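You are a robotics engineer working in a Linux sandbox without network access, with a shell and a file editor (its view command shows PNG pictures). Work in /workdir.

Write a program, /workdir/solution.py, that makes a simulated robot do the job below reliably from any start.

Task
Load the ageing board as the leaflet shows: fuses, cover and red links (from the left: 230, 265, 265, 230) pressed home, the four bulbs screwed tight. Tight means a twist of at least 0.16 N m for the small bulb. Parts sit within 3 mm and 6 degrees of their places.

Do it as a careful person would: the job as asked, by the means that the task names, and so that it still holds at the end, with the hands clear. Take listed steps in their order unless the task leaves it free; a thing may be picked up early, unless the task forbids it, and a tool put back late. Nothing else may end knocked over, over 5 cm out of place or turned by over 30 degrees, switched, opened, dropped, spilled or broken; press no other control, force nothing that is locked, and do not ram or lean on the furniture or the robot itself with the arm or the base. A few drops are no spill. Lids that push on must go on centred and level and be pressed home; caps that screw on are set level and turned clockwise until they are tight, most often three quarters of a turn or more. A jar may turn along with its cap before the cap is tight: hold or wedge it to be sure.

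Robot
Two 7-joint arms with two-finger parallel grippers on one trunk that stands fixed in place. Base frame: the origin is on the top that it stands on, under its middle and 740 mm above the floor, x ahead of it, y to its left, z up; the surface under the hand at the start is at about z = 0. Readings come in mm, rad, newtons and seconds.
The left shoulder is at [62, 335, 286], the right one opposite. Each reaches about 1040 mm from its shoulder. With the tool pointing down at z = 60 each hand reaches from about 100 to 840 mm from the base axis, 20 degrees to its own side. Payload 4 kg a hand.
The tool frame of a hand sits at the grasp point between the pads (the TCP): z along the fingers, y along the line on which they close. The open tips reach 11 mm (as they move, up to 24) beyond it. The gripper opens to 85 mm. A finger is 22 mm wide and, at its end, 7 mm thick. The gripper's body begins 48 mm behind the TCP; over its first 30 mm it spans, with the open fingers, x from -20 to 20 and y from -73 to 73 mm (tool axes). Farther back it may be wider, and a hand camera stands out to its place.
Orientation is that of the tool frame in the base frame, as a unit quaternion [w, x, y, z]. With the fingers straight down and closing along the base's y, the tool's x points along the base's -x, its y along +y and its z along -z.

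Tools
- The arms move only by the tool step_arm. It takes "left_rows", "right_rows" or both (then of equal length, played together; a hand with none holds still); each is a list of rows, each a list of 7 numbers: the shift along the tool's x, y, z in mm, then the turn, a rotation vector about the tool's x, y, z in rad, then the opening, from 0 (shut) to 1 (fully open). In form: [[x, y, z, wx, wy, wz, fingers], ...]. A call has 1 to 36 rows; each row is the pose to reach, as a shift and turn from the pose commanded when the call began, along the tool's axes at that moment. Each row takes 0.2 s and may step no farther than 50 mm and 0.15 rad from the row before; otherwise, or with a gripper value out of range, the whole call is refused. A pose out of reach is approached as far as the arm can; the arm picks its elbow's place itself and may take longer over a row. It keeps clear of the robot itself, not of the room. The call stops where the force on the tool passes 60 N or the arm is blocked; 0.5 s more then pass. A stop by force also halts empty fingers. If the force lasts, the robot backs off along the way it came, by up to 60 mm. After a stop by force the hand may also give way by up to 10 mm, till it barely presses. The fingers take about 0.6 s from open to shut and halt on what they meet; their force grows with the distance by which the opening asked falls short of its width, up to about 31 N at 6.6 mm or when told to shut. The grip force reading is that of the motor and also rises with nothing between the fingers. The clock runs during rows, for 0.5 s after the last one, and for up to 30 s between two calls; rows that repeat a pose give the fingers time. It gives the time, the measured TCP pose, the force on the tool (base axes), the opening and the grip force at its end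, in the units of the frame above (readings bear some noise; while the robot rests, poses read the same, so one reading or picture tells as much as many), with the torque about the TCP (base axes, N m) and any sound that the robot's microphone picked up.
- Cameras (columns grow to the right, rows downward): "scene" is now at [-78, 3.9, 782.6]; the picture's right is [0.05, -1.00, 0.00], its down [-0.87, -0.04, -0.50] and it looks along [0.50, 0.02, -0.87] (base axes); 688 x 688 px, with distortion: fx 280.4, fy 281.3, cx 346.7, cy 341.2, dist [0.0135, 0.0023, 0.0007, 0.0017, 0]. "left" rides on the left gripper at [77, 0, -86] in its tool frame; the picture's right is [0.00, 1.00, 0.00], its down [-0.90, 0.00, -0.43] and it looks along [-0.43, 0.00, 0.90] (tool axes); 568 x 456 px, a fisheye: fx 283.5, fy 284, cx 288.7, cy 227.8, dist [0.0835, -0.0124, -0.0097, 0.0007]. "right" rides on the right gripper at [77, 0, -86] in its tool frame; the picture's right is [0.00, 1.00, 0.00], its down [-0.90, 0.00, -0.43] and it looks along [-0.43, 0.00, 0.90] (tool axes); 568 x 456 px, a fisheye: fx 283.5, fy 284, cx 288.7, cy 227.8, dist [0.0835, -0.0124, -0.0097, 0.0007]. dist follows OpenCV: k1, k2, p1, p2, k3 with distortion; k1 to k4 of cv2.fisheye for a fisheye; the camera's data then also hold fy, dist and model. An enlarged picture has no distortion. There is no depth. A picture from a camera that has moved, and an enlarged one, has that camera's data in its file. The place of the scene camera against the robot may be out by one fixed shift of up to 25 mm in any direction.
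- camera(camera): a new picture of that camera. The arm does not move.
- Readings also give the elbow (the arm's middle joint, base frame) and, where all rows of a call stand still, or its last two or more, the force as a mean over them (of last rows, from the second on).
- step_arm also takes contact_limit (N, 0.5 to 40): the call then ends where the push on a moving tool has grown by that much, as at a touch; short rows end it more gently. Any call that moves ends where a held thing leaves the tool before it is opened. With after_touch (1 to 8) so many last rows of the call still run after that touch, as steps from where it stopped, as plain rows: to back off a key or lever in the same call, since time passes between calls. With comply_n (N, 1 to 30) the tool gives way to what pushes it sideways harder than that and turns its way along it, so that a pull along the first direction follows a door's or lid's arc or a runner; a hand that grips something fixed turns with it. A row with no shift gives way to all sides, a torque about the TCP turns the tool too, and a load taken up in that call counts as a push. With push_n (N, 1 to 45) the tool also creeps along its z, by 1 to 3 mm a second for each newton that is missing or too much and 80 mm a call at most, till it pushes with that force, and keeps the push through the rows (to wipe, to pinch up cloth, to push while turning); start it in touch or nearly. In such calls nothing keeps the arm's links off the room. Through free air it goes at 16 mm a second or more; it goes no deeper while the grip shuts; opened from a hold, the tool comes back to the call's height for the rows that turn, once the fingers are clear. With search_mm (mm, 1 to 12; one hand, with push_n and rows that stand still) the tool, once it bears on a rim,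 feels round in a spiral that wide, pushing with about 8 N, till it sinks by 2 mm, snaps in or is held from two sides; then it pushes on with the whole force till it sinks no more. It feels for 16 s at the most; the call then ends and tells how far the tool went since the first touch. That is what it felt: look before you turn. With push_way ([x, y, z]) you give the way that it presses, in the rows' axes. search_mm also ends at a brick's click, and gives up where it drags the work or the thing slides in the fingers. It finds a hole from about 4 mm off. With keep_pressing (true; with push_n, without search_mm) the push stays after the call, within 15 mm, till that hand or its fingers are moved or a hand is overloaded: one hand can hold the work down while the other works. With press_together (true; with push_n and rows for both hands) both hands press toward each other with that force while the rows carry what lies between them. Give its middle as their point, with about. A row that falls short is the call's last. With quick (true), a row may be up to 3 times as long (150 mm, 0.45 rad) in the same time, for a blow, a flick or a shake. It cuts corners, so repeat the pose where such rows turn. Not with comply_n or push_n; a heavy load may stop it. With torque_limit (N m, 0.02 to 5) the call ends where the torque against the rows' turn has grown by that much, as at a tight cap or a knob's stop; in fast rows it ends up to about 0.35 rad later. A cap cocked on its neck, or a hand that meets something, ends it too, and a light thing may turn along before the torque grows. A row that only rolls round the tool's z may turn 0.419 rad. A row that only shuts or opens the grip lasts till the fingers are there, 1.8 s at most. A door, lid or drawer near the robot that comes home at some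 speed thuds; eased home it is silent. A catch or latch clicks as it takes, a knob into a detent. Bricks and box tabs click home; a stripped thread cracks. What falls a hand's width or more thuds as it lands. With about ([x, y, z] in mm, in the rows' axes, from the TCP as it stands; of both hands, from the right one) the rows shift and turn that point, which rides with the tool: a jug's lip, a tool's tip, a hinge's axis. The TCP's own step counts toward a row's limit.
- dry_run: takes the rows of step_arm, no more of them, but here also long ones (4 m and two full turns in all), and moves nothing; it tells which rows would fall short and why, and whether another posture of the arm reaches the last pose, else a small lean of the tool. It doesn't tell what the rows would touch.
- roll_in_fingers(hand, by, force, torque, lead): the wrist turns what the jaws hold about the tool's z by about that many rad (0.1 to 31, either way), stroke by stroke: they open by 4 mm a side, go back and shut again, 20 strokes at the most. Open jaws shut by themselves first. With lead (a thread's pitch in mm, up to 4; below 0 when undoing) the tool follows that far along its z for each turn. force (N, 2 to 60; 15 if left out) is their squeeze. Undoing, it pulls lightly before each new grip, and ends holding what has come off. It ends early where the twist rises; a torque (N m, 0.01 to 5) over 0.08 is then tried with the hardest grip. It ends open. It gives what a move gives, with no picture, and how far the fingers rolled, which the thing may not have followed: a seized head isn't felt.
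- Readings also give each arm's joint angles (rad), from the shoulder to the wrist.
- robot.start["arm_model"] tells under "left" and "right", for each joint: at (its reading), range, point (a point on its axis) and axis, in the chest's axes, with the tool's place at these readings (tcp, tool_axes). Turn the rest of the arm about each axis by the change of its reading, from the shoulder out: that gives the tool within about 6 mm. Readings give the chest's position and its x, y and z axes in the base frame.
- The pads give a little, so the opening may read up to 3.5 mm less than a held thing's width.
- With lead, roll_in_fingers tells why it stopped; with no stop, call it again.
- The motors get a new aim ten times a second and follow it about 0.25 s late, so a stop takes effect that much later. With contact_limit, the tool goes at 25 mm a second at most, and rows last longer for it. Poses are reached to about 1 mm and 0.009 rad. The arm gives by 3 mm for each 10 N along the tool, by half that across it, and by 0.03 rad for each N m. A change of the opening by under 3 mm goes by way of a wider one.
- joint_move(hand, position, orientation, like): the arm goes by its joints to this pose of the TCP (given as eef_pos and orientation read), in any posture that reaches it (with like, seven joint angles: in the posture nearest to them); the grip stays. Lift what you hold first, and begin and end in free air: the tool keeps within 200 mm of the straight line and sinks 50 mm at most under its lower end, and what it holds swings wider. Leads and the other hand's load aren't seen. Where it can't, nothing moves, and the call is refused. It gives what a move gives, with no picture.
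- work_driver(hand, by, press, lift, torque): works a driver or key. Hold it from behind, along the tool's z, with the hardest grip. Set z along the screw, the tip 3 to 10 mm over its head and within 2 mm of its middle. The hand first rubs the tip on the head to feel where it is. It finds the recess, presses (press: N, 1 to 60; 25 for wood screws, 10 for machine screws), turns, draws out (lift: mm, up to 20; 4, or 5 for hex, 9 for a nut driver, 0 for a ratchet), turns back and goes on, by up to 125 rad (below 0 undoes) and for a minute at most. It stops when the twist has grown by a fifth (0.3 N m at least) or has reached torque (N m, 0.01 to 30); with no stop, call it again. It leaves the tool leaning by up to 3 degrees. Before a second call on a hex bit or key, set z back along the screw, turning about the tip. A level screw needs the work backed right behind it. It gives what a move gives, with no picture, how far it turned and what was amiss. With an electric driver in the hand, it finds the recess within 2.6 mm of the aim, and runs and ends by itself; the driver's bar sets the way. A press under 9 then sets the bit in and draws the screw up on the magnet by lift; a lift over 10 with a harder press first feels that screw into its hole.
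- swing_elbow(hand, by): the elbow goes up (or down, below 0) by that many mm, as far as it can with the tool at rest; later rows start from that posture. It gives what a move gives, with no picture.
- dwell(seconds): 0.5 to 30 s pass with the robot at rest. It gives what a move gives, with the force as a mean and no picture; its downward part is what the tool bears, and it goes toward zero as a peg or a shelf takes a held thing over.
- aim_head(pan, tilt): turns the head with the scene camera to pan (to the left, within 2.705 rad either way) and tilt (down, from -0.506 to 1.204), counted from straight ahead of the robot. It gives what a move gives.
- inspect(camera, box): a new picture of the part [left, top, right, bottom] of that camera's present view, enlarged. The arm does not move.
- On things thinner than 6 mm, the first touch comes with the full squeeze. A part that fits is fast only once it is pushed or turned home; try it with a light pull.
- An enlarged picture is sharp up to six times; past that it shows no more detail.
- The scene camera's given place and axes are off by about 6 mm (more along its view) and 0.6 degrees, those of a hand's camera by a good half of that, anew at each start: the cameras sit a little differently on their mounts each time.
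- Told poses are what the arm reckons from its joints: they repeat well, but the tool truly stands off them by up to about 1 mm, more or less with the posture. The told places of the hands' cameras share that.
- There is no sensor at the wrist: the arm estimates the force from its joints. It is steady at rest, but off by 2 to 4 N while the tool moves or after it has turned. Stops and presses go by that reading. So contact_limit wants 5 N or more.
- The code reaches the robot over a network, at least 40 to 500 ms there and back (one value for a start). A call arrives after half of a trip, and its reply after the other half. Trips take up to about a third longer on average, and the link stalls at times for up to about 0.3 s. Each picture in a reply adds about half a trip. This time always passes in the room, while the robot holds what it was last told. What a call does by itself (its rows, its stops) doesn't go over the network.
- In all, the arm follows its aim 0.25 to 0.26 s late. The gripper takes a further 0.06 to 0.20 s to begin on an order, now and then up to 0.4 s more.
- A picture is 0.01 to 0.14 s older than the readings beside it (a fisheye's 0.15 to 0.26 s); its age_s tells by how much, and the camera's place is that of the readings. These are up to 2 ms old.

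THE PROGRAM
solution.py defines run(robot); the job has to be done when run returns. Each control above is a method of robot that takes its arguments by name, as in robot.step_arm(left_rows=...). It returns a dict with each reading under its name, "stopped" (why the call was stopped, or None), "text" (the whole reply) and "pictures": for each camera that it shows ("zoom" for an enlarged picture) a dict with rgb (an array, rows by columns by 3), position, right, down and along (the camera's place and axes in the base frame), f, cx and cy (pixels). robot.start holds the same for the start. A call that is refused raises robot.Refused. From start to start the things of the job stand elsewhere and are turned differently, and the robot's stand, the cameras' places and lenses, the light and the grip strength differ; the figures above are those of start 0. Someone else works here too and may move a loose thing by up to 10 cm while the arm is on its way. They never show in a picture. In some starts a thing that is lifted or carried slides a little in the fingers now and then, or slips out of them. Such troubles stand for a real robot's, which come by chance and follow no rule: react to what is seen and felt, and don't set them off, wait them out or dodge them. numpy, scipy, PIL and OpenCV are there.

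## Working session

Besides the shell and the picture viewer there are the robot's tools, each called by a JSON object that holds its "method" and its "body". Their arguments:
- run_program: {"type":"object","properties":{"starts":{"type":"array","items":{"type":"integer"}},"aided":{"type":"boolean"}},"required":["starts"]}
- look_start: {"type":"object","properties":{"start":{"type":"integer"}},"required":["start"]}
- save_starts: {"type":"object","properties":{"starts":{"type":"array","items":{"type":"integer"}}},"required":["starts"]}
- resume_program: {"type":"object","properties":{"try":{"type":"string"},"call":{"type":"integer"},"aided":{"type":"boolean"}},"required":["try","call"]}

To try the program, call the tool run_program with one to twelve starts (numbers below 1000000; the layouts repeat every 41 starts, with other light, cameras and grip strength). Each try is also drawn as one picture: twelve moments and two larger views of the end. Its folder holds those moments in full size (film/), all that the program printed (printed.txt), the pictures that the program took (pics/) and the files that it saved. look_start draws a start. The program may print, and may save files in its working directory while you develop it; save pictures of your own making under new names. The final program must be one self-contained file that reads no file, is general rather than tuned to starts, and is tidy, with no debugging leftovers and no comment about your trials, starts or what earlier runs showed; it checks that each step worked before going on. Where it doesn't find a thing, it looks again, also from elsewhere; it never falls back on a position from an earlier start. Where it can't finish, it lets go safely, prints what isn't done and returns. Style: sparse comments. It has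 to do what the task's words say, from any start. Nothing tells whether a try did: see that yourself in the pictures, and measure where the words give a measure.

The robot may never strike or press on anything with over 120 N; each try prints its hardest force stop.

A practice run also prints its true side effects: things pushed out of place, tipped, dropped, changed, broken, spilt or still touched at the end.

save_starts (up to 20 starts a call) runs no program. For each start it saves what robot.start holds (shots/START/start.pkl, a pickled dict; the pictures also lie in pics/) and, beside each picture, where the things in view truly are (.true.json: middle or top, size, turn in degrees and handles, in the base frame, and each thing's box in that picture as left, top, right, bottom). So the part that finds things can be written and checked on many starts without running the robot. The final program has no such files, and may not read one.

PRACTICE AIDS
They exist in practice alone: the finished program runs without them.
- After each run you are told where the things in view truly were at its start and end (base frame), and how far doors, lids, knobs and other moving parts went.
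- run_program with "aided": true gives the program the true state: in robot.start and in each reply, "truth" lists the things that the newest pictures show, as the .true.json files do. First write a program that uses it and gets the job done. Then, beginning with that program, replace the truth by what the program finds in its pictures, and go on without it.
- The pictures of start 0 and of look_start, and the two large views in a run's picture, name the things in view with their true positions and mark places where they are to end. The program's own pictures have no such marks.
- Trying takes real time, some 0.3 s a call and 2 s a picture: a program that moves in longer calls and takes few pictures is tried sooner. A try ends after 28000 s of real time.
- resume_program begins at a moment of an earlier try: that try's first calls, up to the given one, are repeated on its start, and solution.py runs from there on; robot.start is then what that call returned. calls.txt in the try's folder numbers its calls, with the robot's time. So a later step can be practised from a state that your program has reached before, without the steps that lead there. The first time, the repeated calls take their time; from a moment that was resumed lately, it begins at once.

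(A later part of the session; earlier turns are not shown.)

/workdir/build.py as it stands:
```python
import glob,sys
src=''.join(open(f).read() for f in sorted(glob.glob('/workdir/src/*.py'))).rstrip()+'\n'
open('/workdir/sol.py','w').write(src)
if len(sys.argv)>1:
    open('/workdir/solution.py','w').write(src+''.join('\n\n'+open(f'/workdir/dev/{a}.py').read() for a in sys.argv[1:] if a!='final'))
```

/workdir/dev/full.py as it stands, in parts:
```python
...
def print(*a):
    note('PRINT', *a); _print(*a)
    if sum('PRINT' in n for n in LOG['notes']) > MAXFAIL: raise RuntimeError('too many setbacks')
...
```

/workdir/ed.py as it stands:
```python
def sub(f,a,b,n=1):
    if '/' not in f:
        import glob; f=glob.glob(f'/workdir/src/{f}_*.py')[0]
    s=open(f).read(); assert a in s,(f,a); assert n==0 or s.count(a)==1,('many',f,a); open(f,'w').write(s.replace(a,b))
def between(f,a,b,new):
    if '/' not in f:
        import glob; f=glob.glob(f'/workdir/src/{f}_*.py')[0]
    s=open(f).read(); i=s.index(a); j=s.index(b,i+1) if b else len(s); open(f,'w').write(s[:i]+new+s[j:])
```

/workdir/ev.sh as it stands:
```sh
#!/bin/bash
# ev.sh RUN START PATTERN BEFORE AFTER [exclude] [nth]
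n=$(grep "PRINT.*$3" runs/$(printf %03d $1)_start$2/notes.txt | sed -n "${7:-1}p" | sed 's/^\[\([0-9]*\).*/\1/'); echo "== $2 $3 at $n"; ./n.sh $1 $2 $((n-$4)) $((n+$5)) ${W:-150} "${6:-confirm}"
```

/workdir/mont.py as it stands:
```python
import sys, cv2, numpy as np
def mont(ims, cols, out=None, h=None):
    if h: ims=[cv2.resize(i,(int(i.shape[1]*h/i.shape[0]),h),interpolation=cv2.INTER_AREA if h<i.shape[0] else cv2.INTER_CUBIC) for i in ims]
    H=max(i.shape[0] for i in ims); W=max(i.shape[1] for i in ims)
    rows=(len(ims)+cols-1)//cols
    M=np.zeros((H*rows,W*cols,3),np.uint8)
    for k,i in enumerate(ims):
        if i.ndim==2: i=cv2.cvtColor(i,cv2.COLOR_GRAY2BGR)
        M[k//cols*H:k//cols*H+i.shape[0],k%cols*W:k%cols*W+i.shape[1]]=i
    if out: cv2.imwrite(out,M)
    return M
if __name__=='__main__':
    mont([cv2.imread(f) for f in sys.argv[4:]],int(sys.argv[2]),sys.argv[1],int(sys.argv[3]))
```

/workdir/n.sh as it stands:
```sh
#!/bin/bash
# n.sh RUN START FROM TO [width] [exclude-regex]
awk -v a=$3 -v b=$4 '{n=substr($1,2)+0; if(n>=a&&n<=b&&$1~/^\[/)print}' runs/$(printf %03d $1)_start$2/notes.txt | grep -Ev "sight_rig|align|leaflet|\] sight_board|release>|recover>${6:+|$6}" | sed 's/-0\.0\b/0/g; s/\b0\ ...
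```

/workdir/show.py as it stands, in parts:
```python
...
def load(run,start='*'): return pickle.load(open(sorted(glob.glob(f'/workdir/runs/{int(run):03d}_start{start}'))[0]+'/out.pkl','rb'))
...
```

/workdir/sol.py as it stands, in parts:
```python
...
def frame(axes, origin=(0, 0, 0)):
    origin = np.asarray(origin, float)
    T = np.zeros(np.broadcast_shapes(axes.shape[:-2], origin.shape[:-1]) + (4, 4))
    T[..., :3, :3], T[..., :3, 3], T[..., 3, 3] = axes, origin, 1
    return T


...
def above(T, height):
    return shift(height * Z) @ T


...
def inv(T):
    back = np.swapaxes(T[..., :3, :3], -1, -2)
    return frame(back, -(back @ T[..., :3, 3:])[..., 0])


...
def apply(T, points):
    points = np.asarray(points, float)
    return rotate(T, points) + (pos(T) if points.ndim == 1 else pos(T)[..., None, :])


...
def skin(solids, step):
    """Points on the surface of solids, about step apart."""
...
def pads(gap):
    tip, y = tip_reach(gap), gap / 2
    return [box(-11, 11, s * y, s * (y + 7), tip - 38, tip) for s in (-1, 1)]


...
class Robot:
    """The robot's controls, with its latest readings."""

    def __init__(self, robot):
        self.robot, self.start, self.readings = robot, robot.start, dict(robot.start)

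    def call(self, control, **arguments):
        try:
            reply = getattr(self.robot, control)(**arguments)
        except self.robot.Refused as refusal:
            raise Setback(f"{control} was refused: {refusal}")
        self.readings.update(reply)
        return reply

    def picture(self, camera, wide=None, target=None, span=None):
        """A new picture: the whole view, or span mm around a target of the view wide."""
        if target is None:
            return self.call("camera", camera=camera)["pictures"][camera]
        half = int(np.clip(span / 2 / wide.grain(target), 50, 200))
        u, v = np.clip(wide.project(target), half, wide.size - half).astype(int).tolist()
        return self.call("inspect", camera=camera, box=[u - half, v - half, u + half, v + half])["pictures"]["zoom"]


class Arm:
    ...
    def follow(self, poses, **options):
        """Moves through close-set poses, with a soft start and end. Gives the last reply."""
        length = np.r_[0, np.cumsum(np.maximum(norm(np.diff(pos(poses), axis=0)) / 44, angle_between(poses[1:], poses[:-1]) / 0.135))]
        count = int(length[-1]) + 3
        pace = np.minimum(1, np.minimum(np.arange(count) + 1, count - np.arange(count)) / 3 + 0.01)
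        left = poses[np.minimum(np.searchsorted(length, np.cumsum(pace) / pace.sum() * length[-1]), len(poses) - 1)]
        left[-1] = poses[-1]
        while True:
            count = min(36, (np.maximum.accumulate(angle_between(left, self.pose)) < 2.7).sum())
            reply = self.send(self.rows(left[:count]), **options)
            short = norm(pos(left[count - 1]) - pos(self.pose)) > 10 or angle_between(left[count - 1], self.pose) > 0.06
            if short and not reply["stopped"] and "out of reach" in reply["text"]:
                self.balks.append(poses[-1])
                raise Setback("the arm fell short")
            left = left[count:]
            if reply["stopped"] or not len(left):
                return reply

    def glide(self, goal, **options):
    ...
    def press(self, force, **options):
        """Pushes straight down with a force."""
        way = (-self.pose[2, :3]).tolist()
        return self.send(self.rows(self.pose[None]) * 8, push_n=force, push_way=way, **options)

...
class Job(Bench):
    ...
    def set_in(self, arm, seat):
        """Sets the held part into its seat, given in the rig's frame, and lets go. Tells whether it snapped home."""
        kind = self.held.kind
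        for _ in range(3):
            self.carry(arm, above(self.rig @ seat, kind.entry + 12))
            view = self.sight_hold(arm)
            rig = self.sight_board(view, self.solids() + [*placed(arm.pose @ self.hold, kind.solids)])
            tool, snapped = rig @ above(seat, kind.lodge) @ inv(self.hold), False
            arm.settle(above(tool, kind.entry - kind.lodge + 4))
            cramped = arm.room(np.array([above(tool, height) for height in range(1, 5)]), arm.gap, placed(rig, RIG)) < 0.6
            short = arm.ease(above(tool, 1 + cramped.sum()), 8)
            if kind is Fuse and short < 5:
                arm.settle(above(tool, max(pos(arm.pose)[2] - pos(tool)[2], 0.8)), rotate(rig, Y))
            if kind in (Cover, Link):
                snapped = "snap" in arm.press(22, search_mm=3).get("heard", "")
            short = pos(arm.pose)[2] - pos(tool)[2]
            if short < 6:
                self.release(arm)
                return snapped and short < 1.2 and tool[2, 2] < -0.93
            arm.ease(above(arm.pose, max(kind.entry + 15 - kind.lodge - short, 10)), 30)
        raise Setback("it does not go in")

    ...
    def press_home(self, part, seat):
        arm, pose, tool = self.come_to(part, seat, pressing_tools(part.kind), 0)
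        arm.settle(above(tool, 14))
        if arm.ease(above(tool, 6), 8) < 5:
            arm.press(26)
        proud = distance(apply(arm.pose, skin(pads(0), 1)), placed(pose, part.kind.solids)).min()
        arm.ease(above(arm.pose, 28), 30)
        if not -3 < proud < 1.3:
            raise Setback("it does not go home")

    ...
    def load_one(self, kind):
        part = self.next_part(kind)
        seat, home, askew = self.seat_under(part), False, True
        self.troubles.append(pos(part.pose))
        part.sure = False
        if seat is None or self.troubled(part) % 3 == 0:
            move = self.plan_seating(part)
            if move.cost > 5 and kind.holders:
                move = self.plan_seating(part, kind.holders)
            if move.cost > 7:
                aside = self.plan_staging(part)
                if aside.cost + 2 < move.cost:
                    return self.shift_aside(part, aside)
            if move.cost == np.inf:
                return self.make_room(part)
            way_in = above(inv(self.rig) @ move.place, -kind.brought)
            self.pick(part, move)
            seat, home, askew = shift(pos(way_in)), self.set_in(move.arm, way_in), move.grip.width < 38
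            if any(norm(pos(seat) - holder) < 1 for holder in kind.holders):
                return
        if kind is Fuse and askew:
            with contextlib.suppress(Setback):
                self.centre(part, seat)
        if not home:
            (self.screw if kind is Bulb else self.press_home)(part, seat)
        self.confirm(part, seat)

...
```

```bash
cd /workdir; cp -r src keep/src_017; ./ev.sh 17 10 "cover: it does not go home" 22 40; ./ev.sh 17 10 "link: it does not go home" 16 14
```

```text
== 10 cover: it does not go home at 179
[158 v50] record cover[261.5 489.7 33 0 0 -75.3] 1.00S; bulb[248.9 389.3 66.5 0 0 -11] 0.97S; bulb[332.9 389.3 67.5 0 0 25.8] 0.96S
[158 v50] plan_seating left cost 0.9 g0.4 w10 open 26 lean 10,10 to [295. 68. 65.]
[158 v50] pick> cover[261.5 489.7 33 0 0 -75.3] 1.00
[161 v51] fit approach [0.2 0.5 0. ] 0.2 [1.]
[163 v51] ease short 0.2 at [265.3 491. 53.2] F [1.1 0.4 -0.6]
[165 v51] ease short 0.5 at [265.5 490.9 85.5] F [-1.3 -0.2 -0.2]
[165 v51] pick gap 10 cover[261.7 490.1 33 0 0 -75.1] 1.00 hold [-0.1 0 20.4 -122 -122 10.7]
[167 v52] fit sight_hold [-0.2 0.4 0. ] 0 [0.94]
[167 v52] fit sight_hold [-0.2 0.4 0. ] 0.9 [0.89]
[167 v52] sight_hold [-0.4 0 20.4 -122 -122 10.7] gap 10 mount [ 76.86 -0.57 -86.61]
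[167 v52] fit sight_board [-0.7 0.4 -0.8] 0.1 [0.97]
[169 v52] ease short 0.7 at [294.8 64.3 85.4] F [-0.8 -2.4 2.2]
[170 v52] press (22,) at [294.9 64.4 85.1] F [1.4 -1 1.4] None stopped in row 8 (left hand): it sank and bears again or is held from two sides; the co
[172 v52] ease short 0.5 at [295.1 58.5 121. ] F [-0.9 -0.4 -2.5]
[172 v52] press_home> 
[175 v53] fit sight_board [-0.5 0.5 -0.3] 0.1 [0.84]
[177 v53] ease short 0.2 at [294.7 69.1 101.7] F [-0.6 0.7 0]
[178 v53] press (26,) at [294.6 69.3 97.1] F [-4.7 6.7 27.3] None None
[179 v53] ease short 10.4 at [294.4 68.9 114.7] F [-1.2 0.1 -1]
[179 v53] PRINT cover: it does not go home
[180 v53] ease short 0.6 at [294.2 69.4 154.4] F [-0.1 -0.1 -0.4]
[180 v53] examine> cover[294.7 68.5 65 -0.9 -0.1 -179.9] 1.00
[185 v55] record cover[294.1 69.3 64.7 0 0 179.6] 1.00S
[185 v55] press_home> 
[188 v56] fit sight_board [-0.2 0.3 -0.3] 0.1 [0.84]
[191 v56] ease short 0.9 at [294.7 69.6 101.4] F [-0.2 -1.9 2.4]
[192 v56] press (26,) at [294.8 69.7 97.2] F [-4.9 4 27.3] None None
[193 v56] ease short 9 at [294.9 69.6 116.2] F [-0.8 0 -2.3]
[193 v56] PRINT cover: it does not go home
[194 v56] ease short 0.9 at [295.2 69.6 155.4] F [0.4 0.3 1.3]
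[194 v56] examine> cover[294.1 69.3 64.7 0 0 179.6] 1.00
[199 v58] record cover[294.1 69.2 64.7 0 0 -0.4] 1.00S
[199 v58] press_home> 
[202 v59] fit sight_board [-0.3 0.3 -0.2] 0.1 [0.85]
[204 v59] ease short 0.5 at [294.4 69.1 101.7] F [0.6 0.2 -1.3]
[205 v59] press (26,) at [294.5 68.6 97.1] F [-2.4 4.3 26] None None
[206 v59] ease short 11 at [294.1 68.7 114.1] F [0.7 0.1 -2.7]
[206 v59] PRINT cover: it does not go home
[207 v59] ease short 0.3 at [294.4 68.7 154.2] F [-2.1 0.3 0.8]
[207 v59] examine> cover[294.1 69.2 64.7 0 0 -0.4] 1.00
[212 v61] record cover[294.4 69.2 64.7 0 0 -0.4] 1.00S
[212 v61] plan_seating left cost 0.2 g0.2 w10 open 26 lean 0,0 to [295. 68. 65.]
[212 v61] pick> cover[294.4 69.2 64.7 0 0 -0.4] 1.00
[215 v62] fit approach [ 0.5 -0.3 0. ] 0 [1.]
[217 v62] ease short 0.4 at [295. 68.6 83.6] F [0.3 -0.2 1.7]
[219 v62] ease short 0.7 at [295.3 68.3 116.1] F [1.4 0.5 -2.7]
[219 v62] pick gap 10 cover[294.9 68.9 64.7 0 0 -0.3] 1.00 hold [-0.3 0 19.1 127.3 -127.3 0]
== 10 link: it does not go home at 250
[235 v65] ease short 0.4 at [ 459. -231.1 73.6] F [-0.2 -1.2 -3.8]
[235 v65] pick gap 13.2 link[458.6 -233.2 26 0 0 169.4] 0.99 hold [-0.5 0 15.3 122 122 10.7]
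[237 v66] fit sight_hold [ 0. 0.4 -0. ] 0 [1.]
[237 v66] fit sight_hold [0. 0.4 0.1] 1.1 [1.]
[237 v66] sight_hold [-0.9 0 15.3 122.1 122.1 10.7] gap 13.2 mount [ 76.86 -0.49 -86.61]
[237 v66] fit sight_board [-0.3 0.3 -0. ] 0.1 [0.87]
[240 v66] ease short 3.3 at [236.9 -39.9 78.5] F [0.5 2.1 6.9]
[241 v66] press (22,) at [238.2 -38. 74.3] F [3.2 0.4 -0.7] None stopped in row 8 (left hand): it sank and bears again or is held from two sides; the 
[243 v66] ease short 0.5 at [239.1 -30.4 110. ] F [-2.5 -1.4 -2.1]
[243 v66] press_home> 
[246 v67] fit sight_board [-0.3 0.4 -0.3] 0.1 [0.82]
[248 v67] ease short 1 at [237.5 -41.7 101. ] F [-0.8 0.9 0]
[249 v67] press (26,) at [237.3 -42.7 96.2] F [-1.8 7.2 26.2] snap None
[250 v67] ease short 12.1 at [237.1 -41.2 112.2] F [-0.3 1 -2.4]
[250 v67] PRINT link: it does not go home
[251 v67] ease short 0.4 at [237.3 -40.9 152.1] F [0.2 -0.2 0.6]
[251 v67] examine> link[237.8 -40.3 59.1 2.3 3.2 179.8] 0.99
[256 v69] record link[162.3 -31.9 26 0 0 -38.9] 0.96S; link[236.5 -41.4 58.6 0 0 -0.2] 1.00S
[256 v69] press_home> 
[259 v70] fit sight_board [ 0.5 -0.1 0. ] 0.1 [0.93]
[261 v70] ease short 0.5 at [237.1 -42.2 101. ] F [0.8 1.6 0.6]
[262 v70] press (26,) at [237.8 -42.8 96.3] F [-0.8 8.5 24.4] None None
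[263 v70] ease short 11.7 at [237.3 -42.2 112.6] F [-1.1 -1.5 -1.5]
[264 v71] fit sight_board [0.6 0. 0.2] 0.1 [0.94]
[264 v71] fit sits [0.1 0.3 0. ] 0 [1.]
[264 v71] plan_seating left cost 0.2 g0 w13 open 29 lean 0,0 to [237. 19. 59.]
[264 v71] pick> link[162.3 -31.9 26 0 0 -38.9] 0.96
```

```bash
cd /workdir; ./ev.sh 17 11 "refused" 14 6; ./ev.sh 17 4 "slipped" 10 12; ./ev.sh 17 22 "met" 10 12
```

```text
== 11 refused at 90
[78 v24] fit sight_board [-0.7 -0.4 -0.2] 0.1 [0.92]
[81 v24] ease short 0.2 at [294.4 109.7 80.8] F [-0.1 0.1 0.7]
[82 v24] press (26,) at [294.8 109.7 74.3] F [-4.1 1.7 25.7] snap None
[83 v24] ease short 9.1 at [294.3 110.2 93.2] F [-0.7 -1.1 -3.1]
[84 v25] fit sight_board [-0.4 -0.3 -0.4] 0.1 [0.87]
[84 v25] fit sits [ 0.1 0. -0. ] 0.3 [1.]
[84 v25] examine> fuse[310.6 -354.2 5.2 0 0 28.3] 0.80
[89 v27] record fuse[309.9 -354.7 5.2 0 0 -157.8] 0.85S; fuse[392.6 -261.6 11.2 0 0 148.6] 0.88
[89 v27] plan_seating right cost 0.8 g0.4 w38 open 54 lean 15,0 to [295. -50. 57.]
[89 v27] pick> fuse[309.9 -354.7 5.2 0 0 -157.8] 0.85
[90 v27] TRAVEL step_arm was refused: row 1 steps farther than a row can; nothing moved [-167 718.4 370 89.6 156.1 0]
[90 v27] PRINT fuse: step_arm was refused: row 1 steps farther than a row can; nothing moved
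[91 v27] ease short 1.4 at [257.9 737.7 348.7] F [0.7 -0.2 -1.5]
[91 v27] examine> fuse[392.6 -261.6 11.2 0 0 148.6] 0.88
== 4 slipped at 111
[102 v29] record link[258.8 -425.8 26 0 0 -86.9] 1.00S; fuse[324.6 -339.9 10.5 0 0 41.9] 0.87S
[102 v29] plan_seating right cost 1.1 g0.7 w38 open 54 lean 15,0 to [295. -20. 57.]
[102 v29] pick> fuse[324.6 -339.9 10.5 0 0 41.9] 0.87
[108 v30] fit approach [0.5 0. 0. ] 0.8 [0.78]
[110 v30] ease short 0.6 at [ 324.9 -340.7 32.1] F [-1.3 0.3 -1.1]
[111 v30] PRINT fuse: it slipped out of the fingers
[112 v30] ease short 0.7 at [ 324. -339. 75.2] F [0.3 0.5 -0.6]
[112 v30] examine> fuse[325.1 -339.9 10.5 -5.6 14.3 42.4] 0.87
[117 v32] record link[257.3 -426.8 26 0 0 -87.4] 0.99S; fuse[329 -349.5 5.1 0 0 39.4] 0.90S
[117 v32] plan_seating right cost 2.4 g1.7 w10.3 open 26.3 lean 7,0 to [295. -20. 57.]
[117 v32] pick> fuse[329 -349.5 5.1 0 0 39.4] 0.90
[120 v33] fit approach [-0.5 0.8 0. ] 0 [0.93]
[122 v33] ease short 0.7 at [ 332.5 -349.8 26.8] F [-0.6 -0.2 0]
== 22 met at 75
[65 v25] ease short 0.2 at [294.8 90. 81. ] F [-0.7 1.5 -1.4]
[66 v25] press (26,) at [295.6 89.1 74.3] F [-1.9 3.3 25.4] snap None
[67 v25] ease short 9.6 at [295. 89.5 92.7] F [-1.2 0.9 -1.8]
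[68 v26] fit sight_board [0. 0.3 0.3] 0.2 [0.97]
[68 v26] fit sits [ 0.1 0.1 -0. ] 0.2 [1.]
[68 v26] plan_seating right cost 1.6 g0 w38 open 44 lean 7,0 to [295. -70. 57.]
[68 v26] pick> fuse[353.2 -295.1 11.2 0 0 169.1] 0.84
[72 v27] fit approach [ 1.3 -0. 0. ] 1.2 [0.86]
[75 v27] ease short 3.5 at [ 356.4 -295.9 34. ] F [-1.4 -1 10.2]
[75 v27] PRINT fuse: the fingers met something
[76 v27] ease short 3.5 at [ 356. -295.3 70.6] F [0.3 -0.2 -1.6]
[76 v27] plan_seating right cost 0 g0 w38 open 54 lean 0,0 to [295. -70. 57.]
[76 v27] pick> fuse[429.4 -296.9 5.2 0 0 162.3] 0.73
[79 v28] fit approach [-0.1 0.4 0. ] 0.1 [0.95]
[82 v28] ease short 0.9 at [ 428.5 -296.2 23.8] F [0.6 0.1 0.4]
[84 v28] ease short 0.4 at [ 429. -296.6 55.8] F [-0.3 -1.2 0.1]
[84 v28] pick gap 38.1 fuse[429.3 -296.5 5.2 0 0 162.2] 0.73 hold [0.4 0 18.8 0 -180 0]
[86 v29] fit sight_hold [ 1.1 -0.5 -0. ] 0 [1.]
[86 v29] fit sight_hold [ 0.5 -0.5 -0. ] 0.3 [1.]
[86 v29] sight_hold [1.5 0 18.8 0 180 0] gap 38.1 mount [ 76.8 0.85 -85.5 ]
[86 v29] fit sight_board [ 0.1 0.5 -0.2] 0.2 [0.93]
```

```bash
cd /workdir; python3 show.py 17:11 c 89 91; cat > dev/t18.py <<'EOF'
import sys; sys.path[:0]=['/workdir']
from show import *; from sol import *
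import glob,collections
res=collections.defaultdict(list)
for d in sorted(glob.glob('/workdir/runs/01[67]_*')):
    L=pickle.load(open(d+'/out.pkl','rb')); C=L['calls']
    for i,c in enumerate(C):
        k=c['args']; r=c['r']
        if k.get('push_n')==26:
            h='left' if 'left_rows' in k else 'right'
            T=frame(Rotation.from_quat(np.roll(r[h+'_orientation'],-1)).as_matrix(),r[h+'_eef_pos'])
            z=apply(T,skin(pads(0),1))[:,2].min()
            res['fuse' if z<60 else 'other', 'snap' in str(r.get('heard'))].append((round(z,1),d.split('_')[1][5:],int(np.degrees(np.arccos(-T[2,2])))))
        if r.get('heard') and 'push_n' not in k and c['name']!='roll_in_fingers': res['other sounds',r['heard']].append((d.split('/')[-1],i+1))
for k,v in res.items(): v=sorted(v); print(k,len(v),[tuple(map(str,x)) for x in (v if len(v)<30 else v[:5]+v[-5:])])
EOF
python3 dev/t18.py | sed "s/'//g"
```

```text
89 inspect {'camera': 'left', 'box': [27, 53, 351, 377]}
90 l 260.7 31  [258.9, 736.8, 343.9] q [-0.6, 0.4, 0.7, 1.3, -0.2, 1.5, 0.3] ez 674 F [-1, 0, -1] g 84.8 
91 l 263.1 3 {'contact_limit': 30} [257.9, 737.7, 348.7] q [-0.7, 0.4, 0.7, 1.3, -0.2, 1.5, 0.3] ez 674 F [1, 0, -2] g 84.8 
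(fuse, True) 96 [(48.1, 24, 24), (48.3, 7, 24), (48.5, 16, 15), (49.0, 21, 15), (49.3, 14, 7), (51.1, 11, 0), (51.6, 11, 0), (51.9, 10, 0), (52.2, 10, 0), (52.5, 10, 0)]
(other, False) 46 [(70.1, 14, 0), (70.2, 14, 15), (70.3, 34, 7), (70.4, 34, 0), (70.5, 18, 0), (72.2, 3, 0), (72.3, 10, 0), (73.1, 10, 0), (73.2, 10, 0), (73.3, 10, 0)]
(other sounds, snap) 9 [(016_start19, 187), (016_start29, 207), (016_start3, 193), (016_start31, 187), (016_start7, 200), (016_start9, 205), (017_start10, 169), (017_start18, 204), (017_start23, 186)]
(other sounds, thud) 1 [(016_start34, 396)]
(other, True) 3 [(70.7, 21, 0), (71.1, 1, 0), (72.3, 10, 0)]
(other sounds, pop) 1 [(017_start10, 219)]
```

```bash
cd /workdir; ./n.sh 16 34 380 412 220; python3 show.py 16:34 c 392 397
```

```text
[382 v82] fit sight_board [-1.5 0.5 0.3] 0.3 [0.89]
[384 v82] lower short 0.8 at [ 306.2 -199.5 116.1] F [-0.4 0.9 1.3]
[386 v82] confirm> 
[387 v83] fit sight_board [-1.3 0.6 0.3] 0.2 [0.85]
[387 v83] fit sits [ 0.5 -0. 0.1] 0.2 [0.95]
[387 v83] examine> bulb[384 257 61 0 0 32.8] 0.92
[394 v85] record bulb[385.7 255.4 61 0 0 69.5] 0.87S
[394 v85] plan_seating left cost 0 g0 w45 open 61 lean 0,0 to [ 308. -120. 108.]
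[394 v85] pick> bulb[385.7 255.4 61 0 0 69.5] 0.87
[397 v86] fit approach [-2.5 3.1 0. ] 0.4 [0.15]
[397 v86] PRINT bulb: it is not where it was
[398 v86] examine> bulb[385.7 255.4 61 0 0 69.5] 0.87
[403 v88] record bulb[436.3 312.4 22.4 -98 -44.9 -98] 0.91S
[403 v88] plan_seating left cost 4.8 g0.6 w45 open 61 lean 45,45 to [ 308. -120. 108.]
[403 v88] pick> bulb[436.3 312.4 22.4 -98 -44.9 -98] 0.91
[406 v89] fit approach [1.1 1.3 0. ] 0.3 [0.96]
[408 v89] lower short 0.9 at [443.9 320.8 32. ] F [-1.2 -0.3 -2.4]
[411 v89] pick gap 44 bulb[437.4 313.6 22.4 -98.2 -44.7 -98.2] 0.91 hold [-0.1 0 15 0 135 0]
392 inspect {'camera': 'left', 'box': [230, 0, 558, 328]}
393 l 1279.1 6  [336.6, 246.4, 183.3] q [-0.2, 0.4, -0.6, 2.0, 0.1, 1.1, 1.1] ez 680 F [0, 2, 1] g 84.8 
394 inspect {'camera': 'left', 'box': [31, 65, 345, 379]}
395 l 1283.7 1  [336.5, 246.4, 183.3] q [-0.2, 0.4, -0.6, 2.0, 0.1, 1.1, 1.1] ez 679 F [0, 1, 1] g 60.8 
396 l 1289.1 22  [386.8, 254.8, 105.1] q [0.2, 0.4, 0.0, 2.2, -0.0, 0.6, -1.2] ez 675 F [-1, 2, 0] g 60.8 {'heard': 'thud'}
397 inspect {'camera': 'left', 'box': [167, 134, 399, 366]}
```

```bash
cd /workdir; cat > e_tmp.py <<'EOF'
from ed import *
sub('f','''    """The robot's controls, with its latest readings."""

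    def __init__(self, robot):
        self.robot, self.start, self.readings = robot, robot.start, dict(robot.start)
''','''    """The robot's controls, with its latest readings and what it has heard."""

    def __init__(self, robot):
        self.robot, self.start, self.readings, self.heard = robot, robot.start, dict(robot.start), ""
''')
sub('f','''        self.readings.update(reply)
''','''        self.readings.update(reply)
        self.heard += reply.get("heard") or ""
''')
sub('f','''            left = left[count:]
            if reply["stopped"] or not len(left):
                return reply
''','''            left = left[count - 1:]
            if reply["stopped"] or len(left) == 1:
                return reply
''')
sub('i','''            tool, snapped = rig @ above(seat, kind.lodge) @ inv(self.hold), False
''','''            tool, self.robot.heard = rig @ above(seat, kind.lodge) @ inv(self.hold), ""
''')
sub('i','''                snapped = "snap" in arm.press(22, search_mm=3).get("heard", "")
''','''                arm.press(22, search_mm=3)
''')
sub('i','''return snapped and short''','''return "snap" in self.robot.heard and short''')
sub('i','''        if not -3 < proud < 1.3:
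''','''        if not -3 < proud < (2.5 if "snap" in self.robot.heard else 1.4):
''')
sub('i','''        part.sure = False
        if seat is None''','''        part.sure, self.robot.heard = False, ""
        if seat is None''')
EOF
python3 e_tmp.py; python3 build.py log full; grep -h "heard" runs/017_start1/notes.txt | head -3; python3 - <<'EOF'
import sys; sys.path[:0]=['/workdir']
from show import *
L=load(17,1); print({(type(c['r'].get('heard')).__name__,str(c['r'].get('heard'))) for c in L['calls']})
print([c['text'][-420:] for c in L['calls'] if c['name']=='roll_in_fingers'][:1]); print([c['r']['stopped'] for c in L['calls'] if c['name']=='roll_in_fingers'])
EOF
```

```text
{('NoneType', 'None'), ('str', 'snap')}
['_contact_force: [2.0, -2.0, -1.4]\nright_mean force: [2.0, -1.99, -1.53]\nright_torque: [0.23, 0.32, 0.04]\nright_finger_gap: 24.8\nright_grip_force: 0.0\nright_joint angles: [-1.452, 0.429, 1.061, 1.293, -0.372, 1.618, 0.344]\nright_elbow: [72.8, -510.1, 666.0]\nchest position: [0.1, -0.1, 285.8]\nchest axes: [[1.0, 0.0, 0.0], [0.0, 1.0, 0.0], [0.0, 0.0, 1.0]]\nhead pan, tilt: [0.175, 1.201]\nfingers rolled: 15.533\nstrokes: 6']
[None, 'the twist at the wrist rose to the torque asked for', None, 'the twist at the wrist rose to the torque asked for', 'the twist at the wrist rose to the torque asked for', 'the twist at the wrist rose to the torque asked for']
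```

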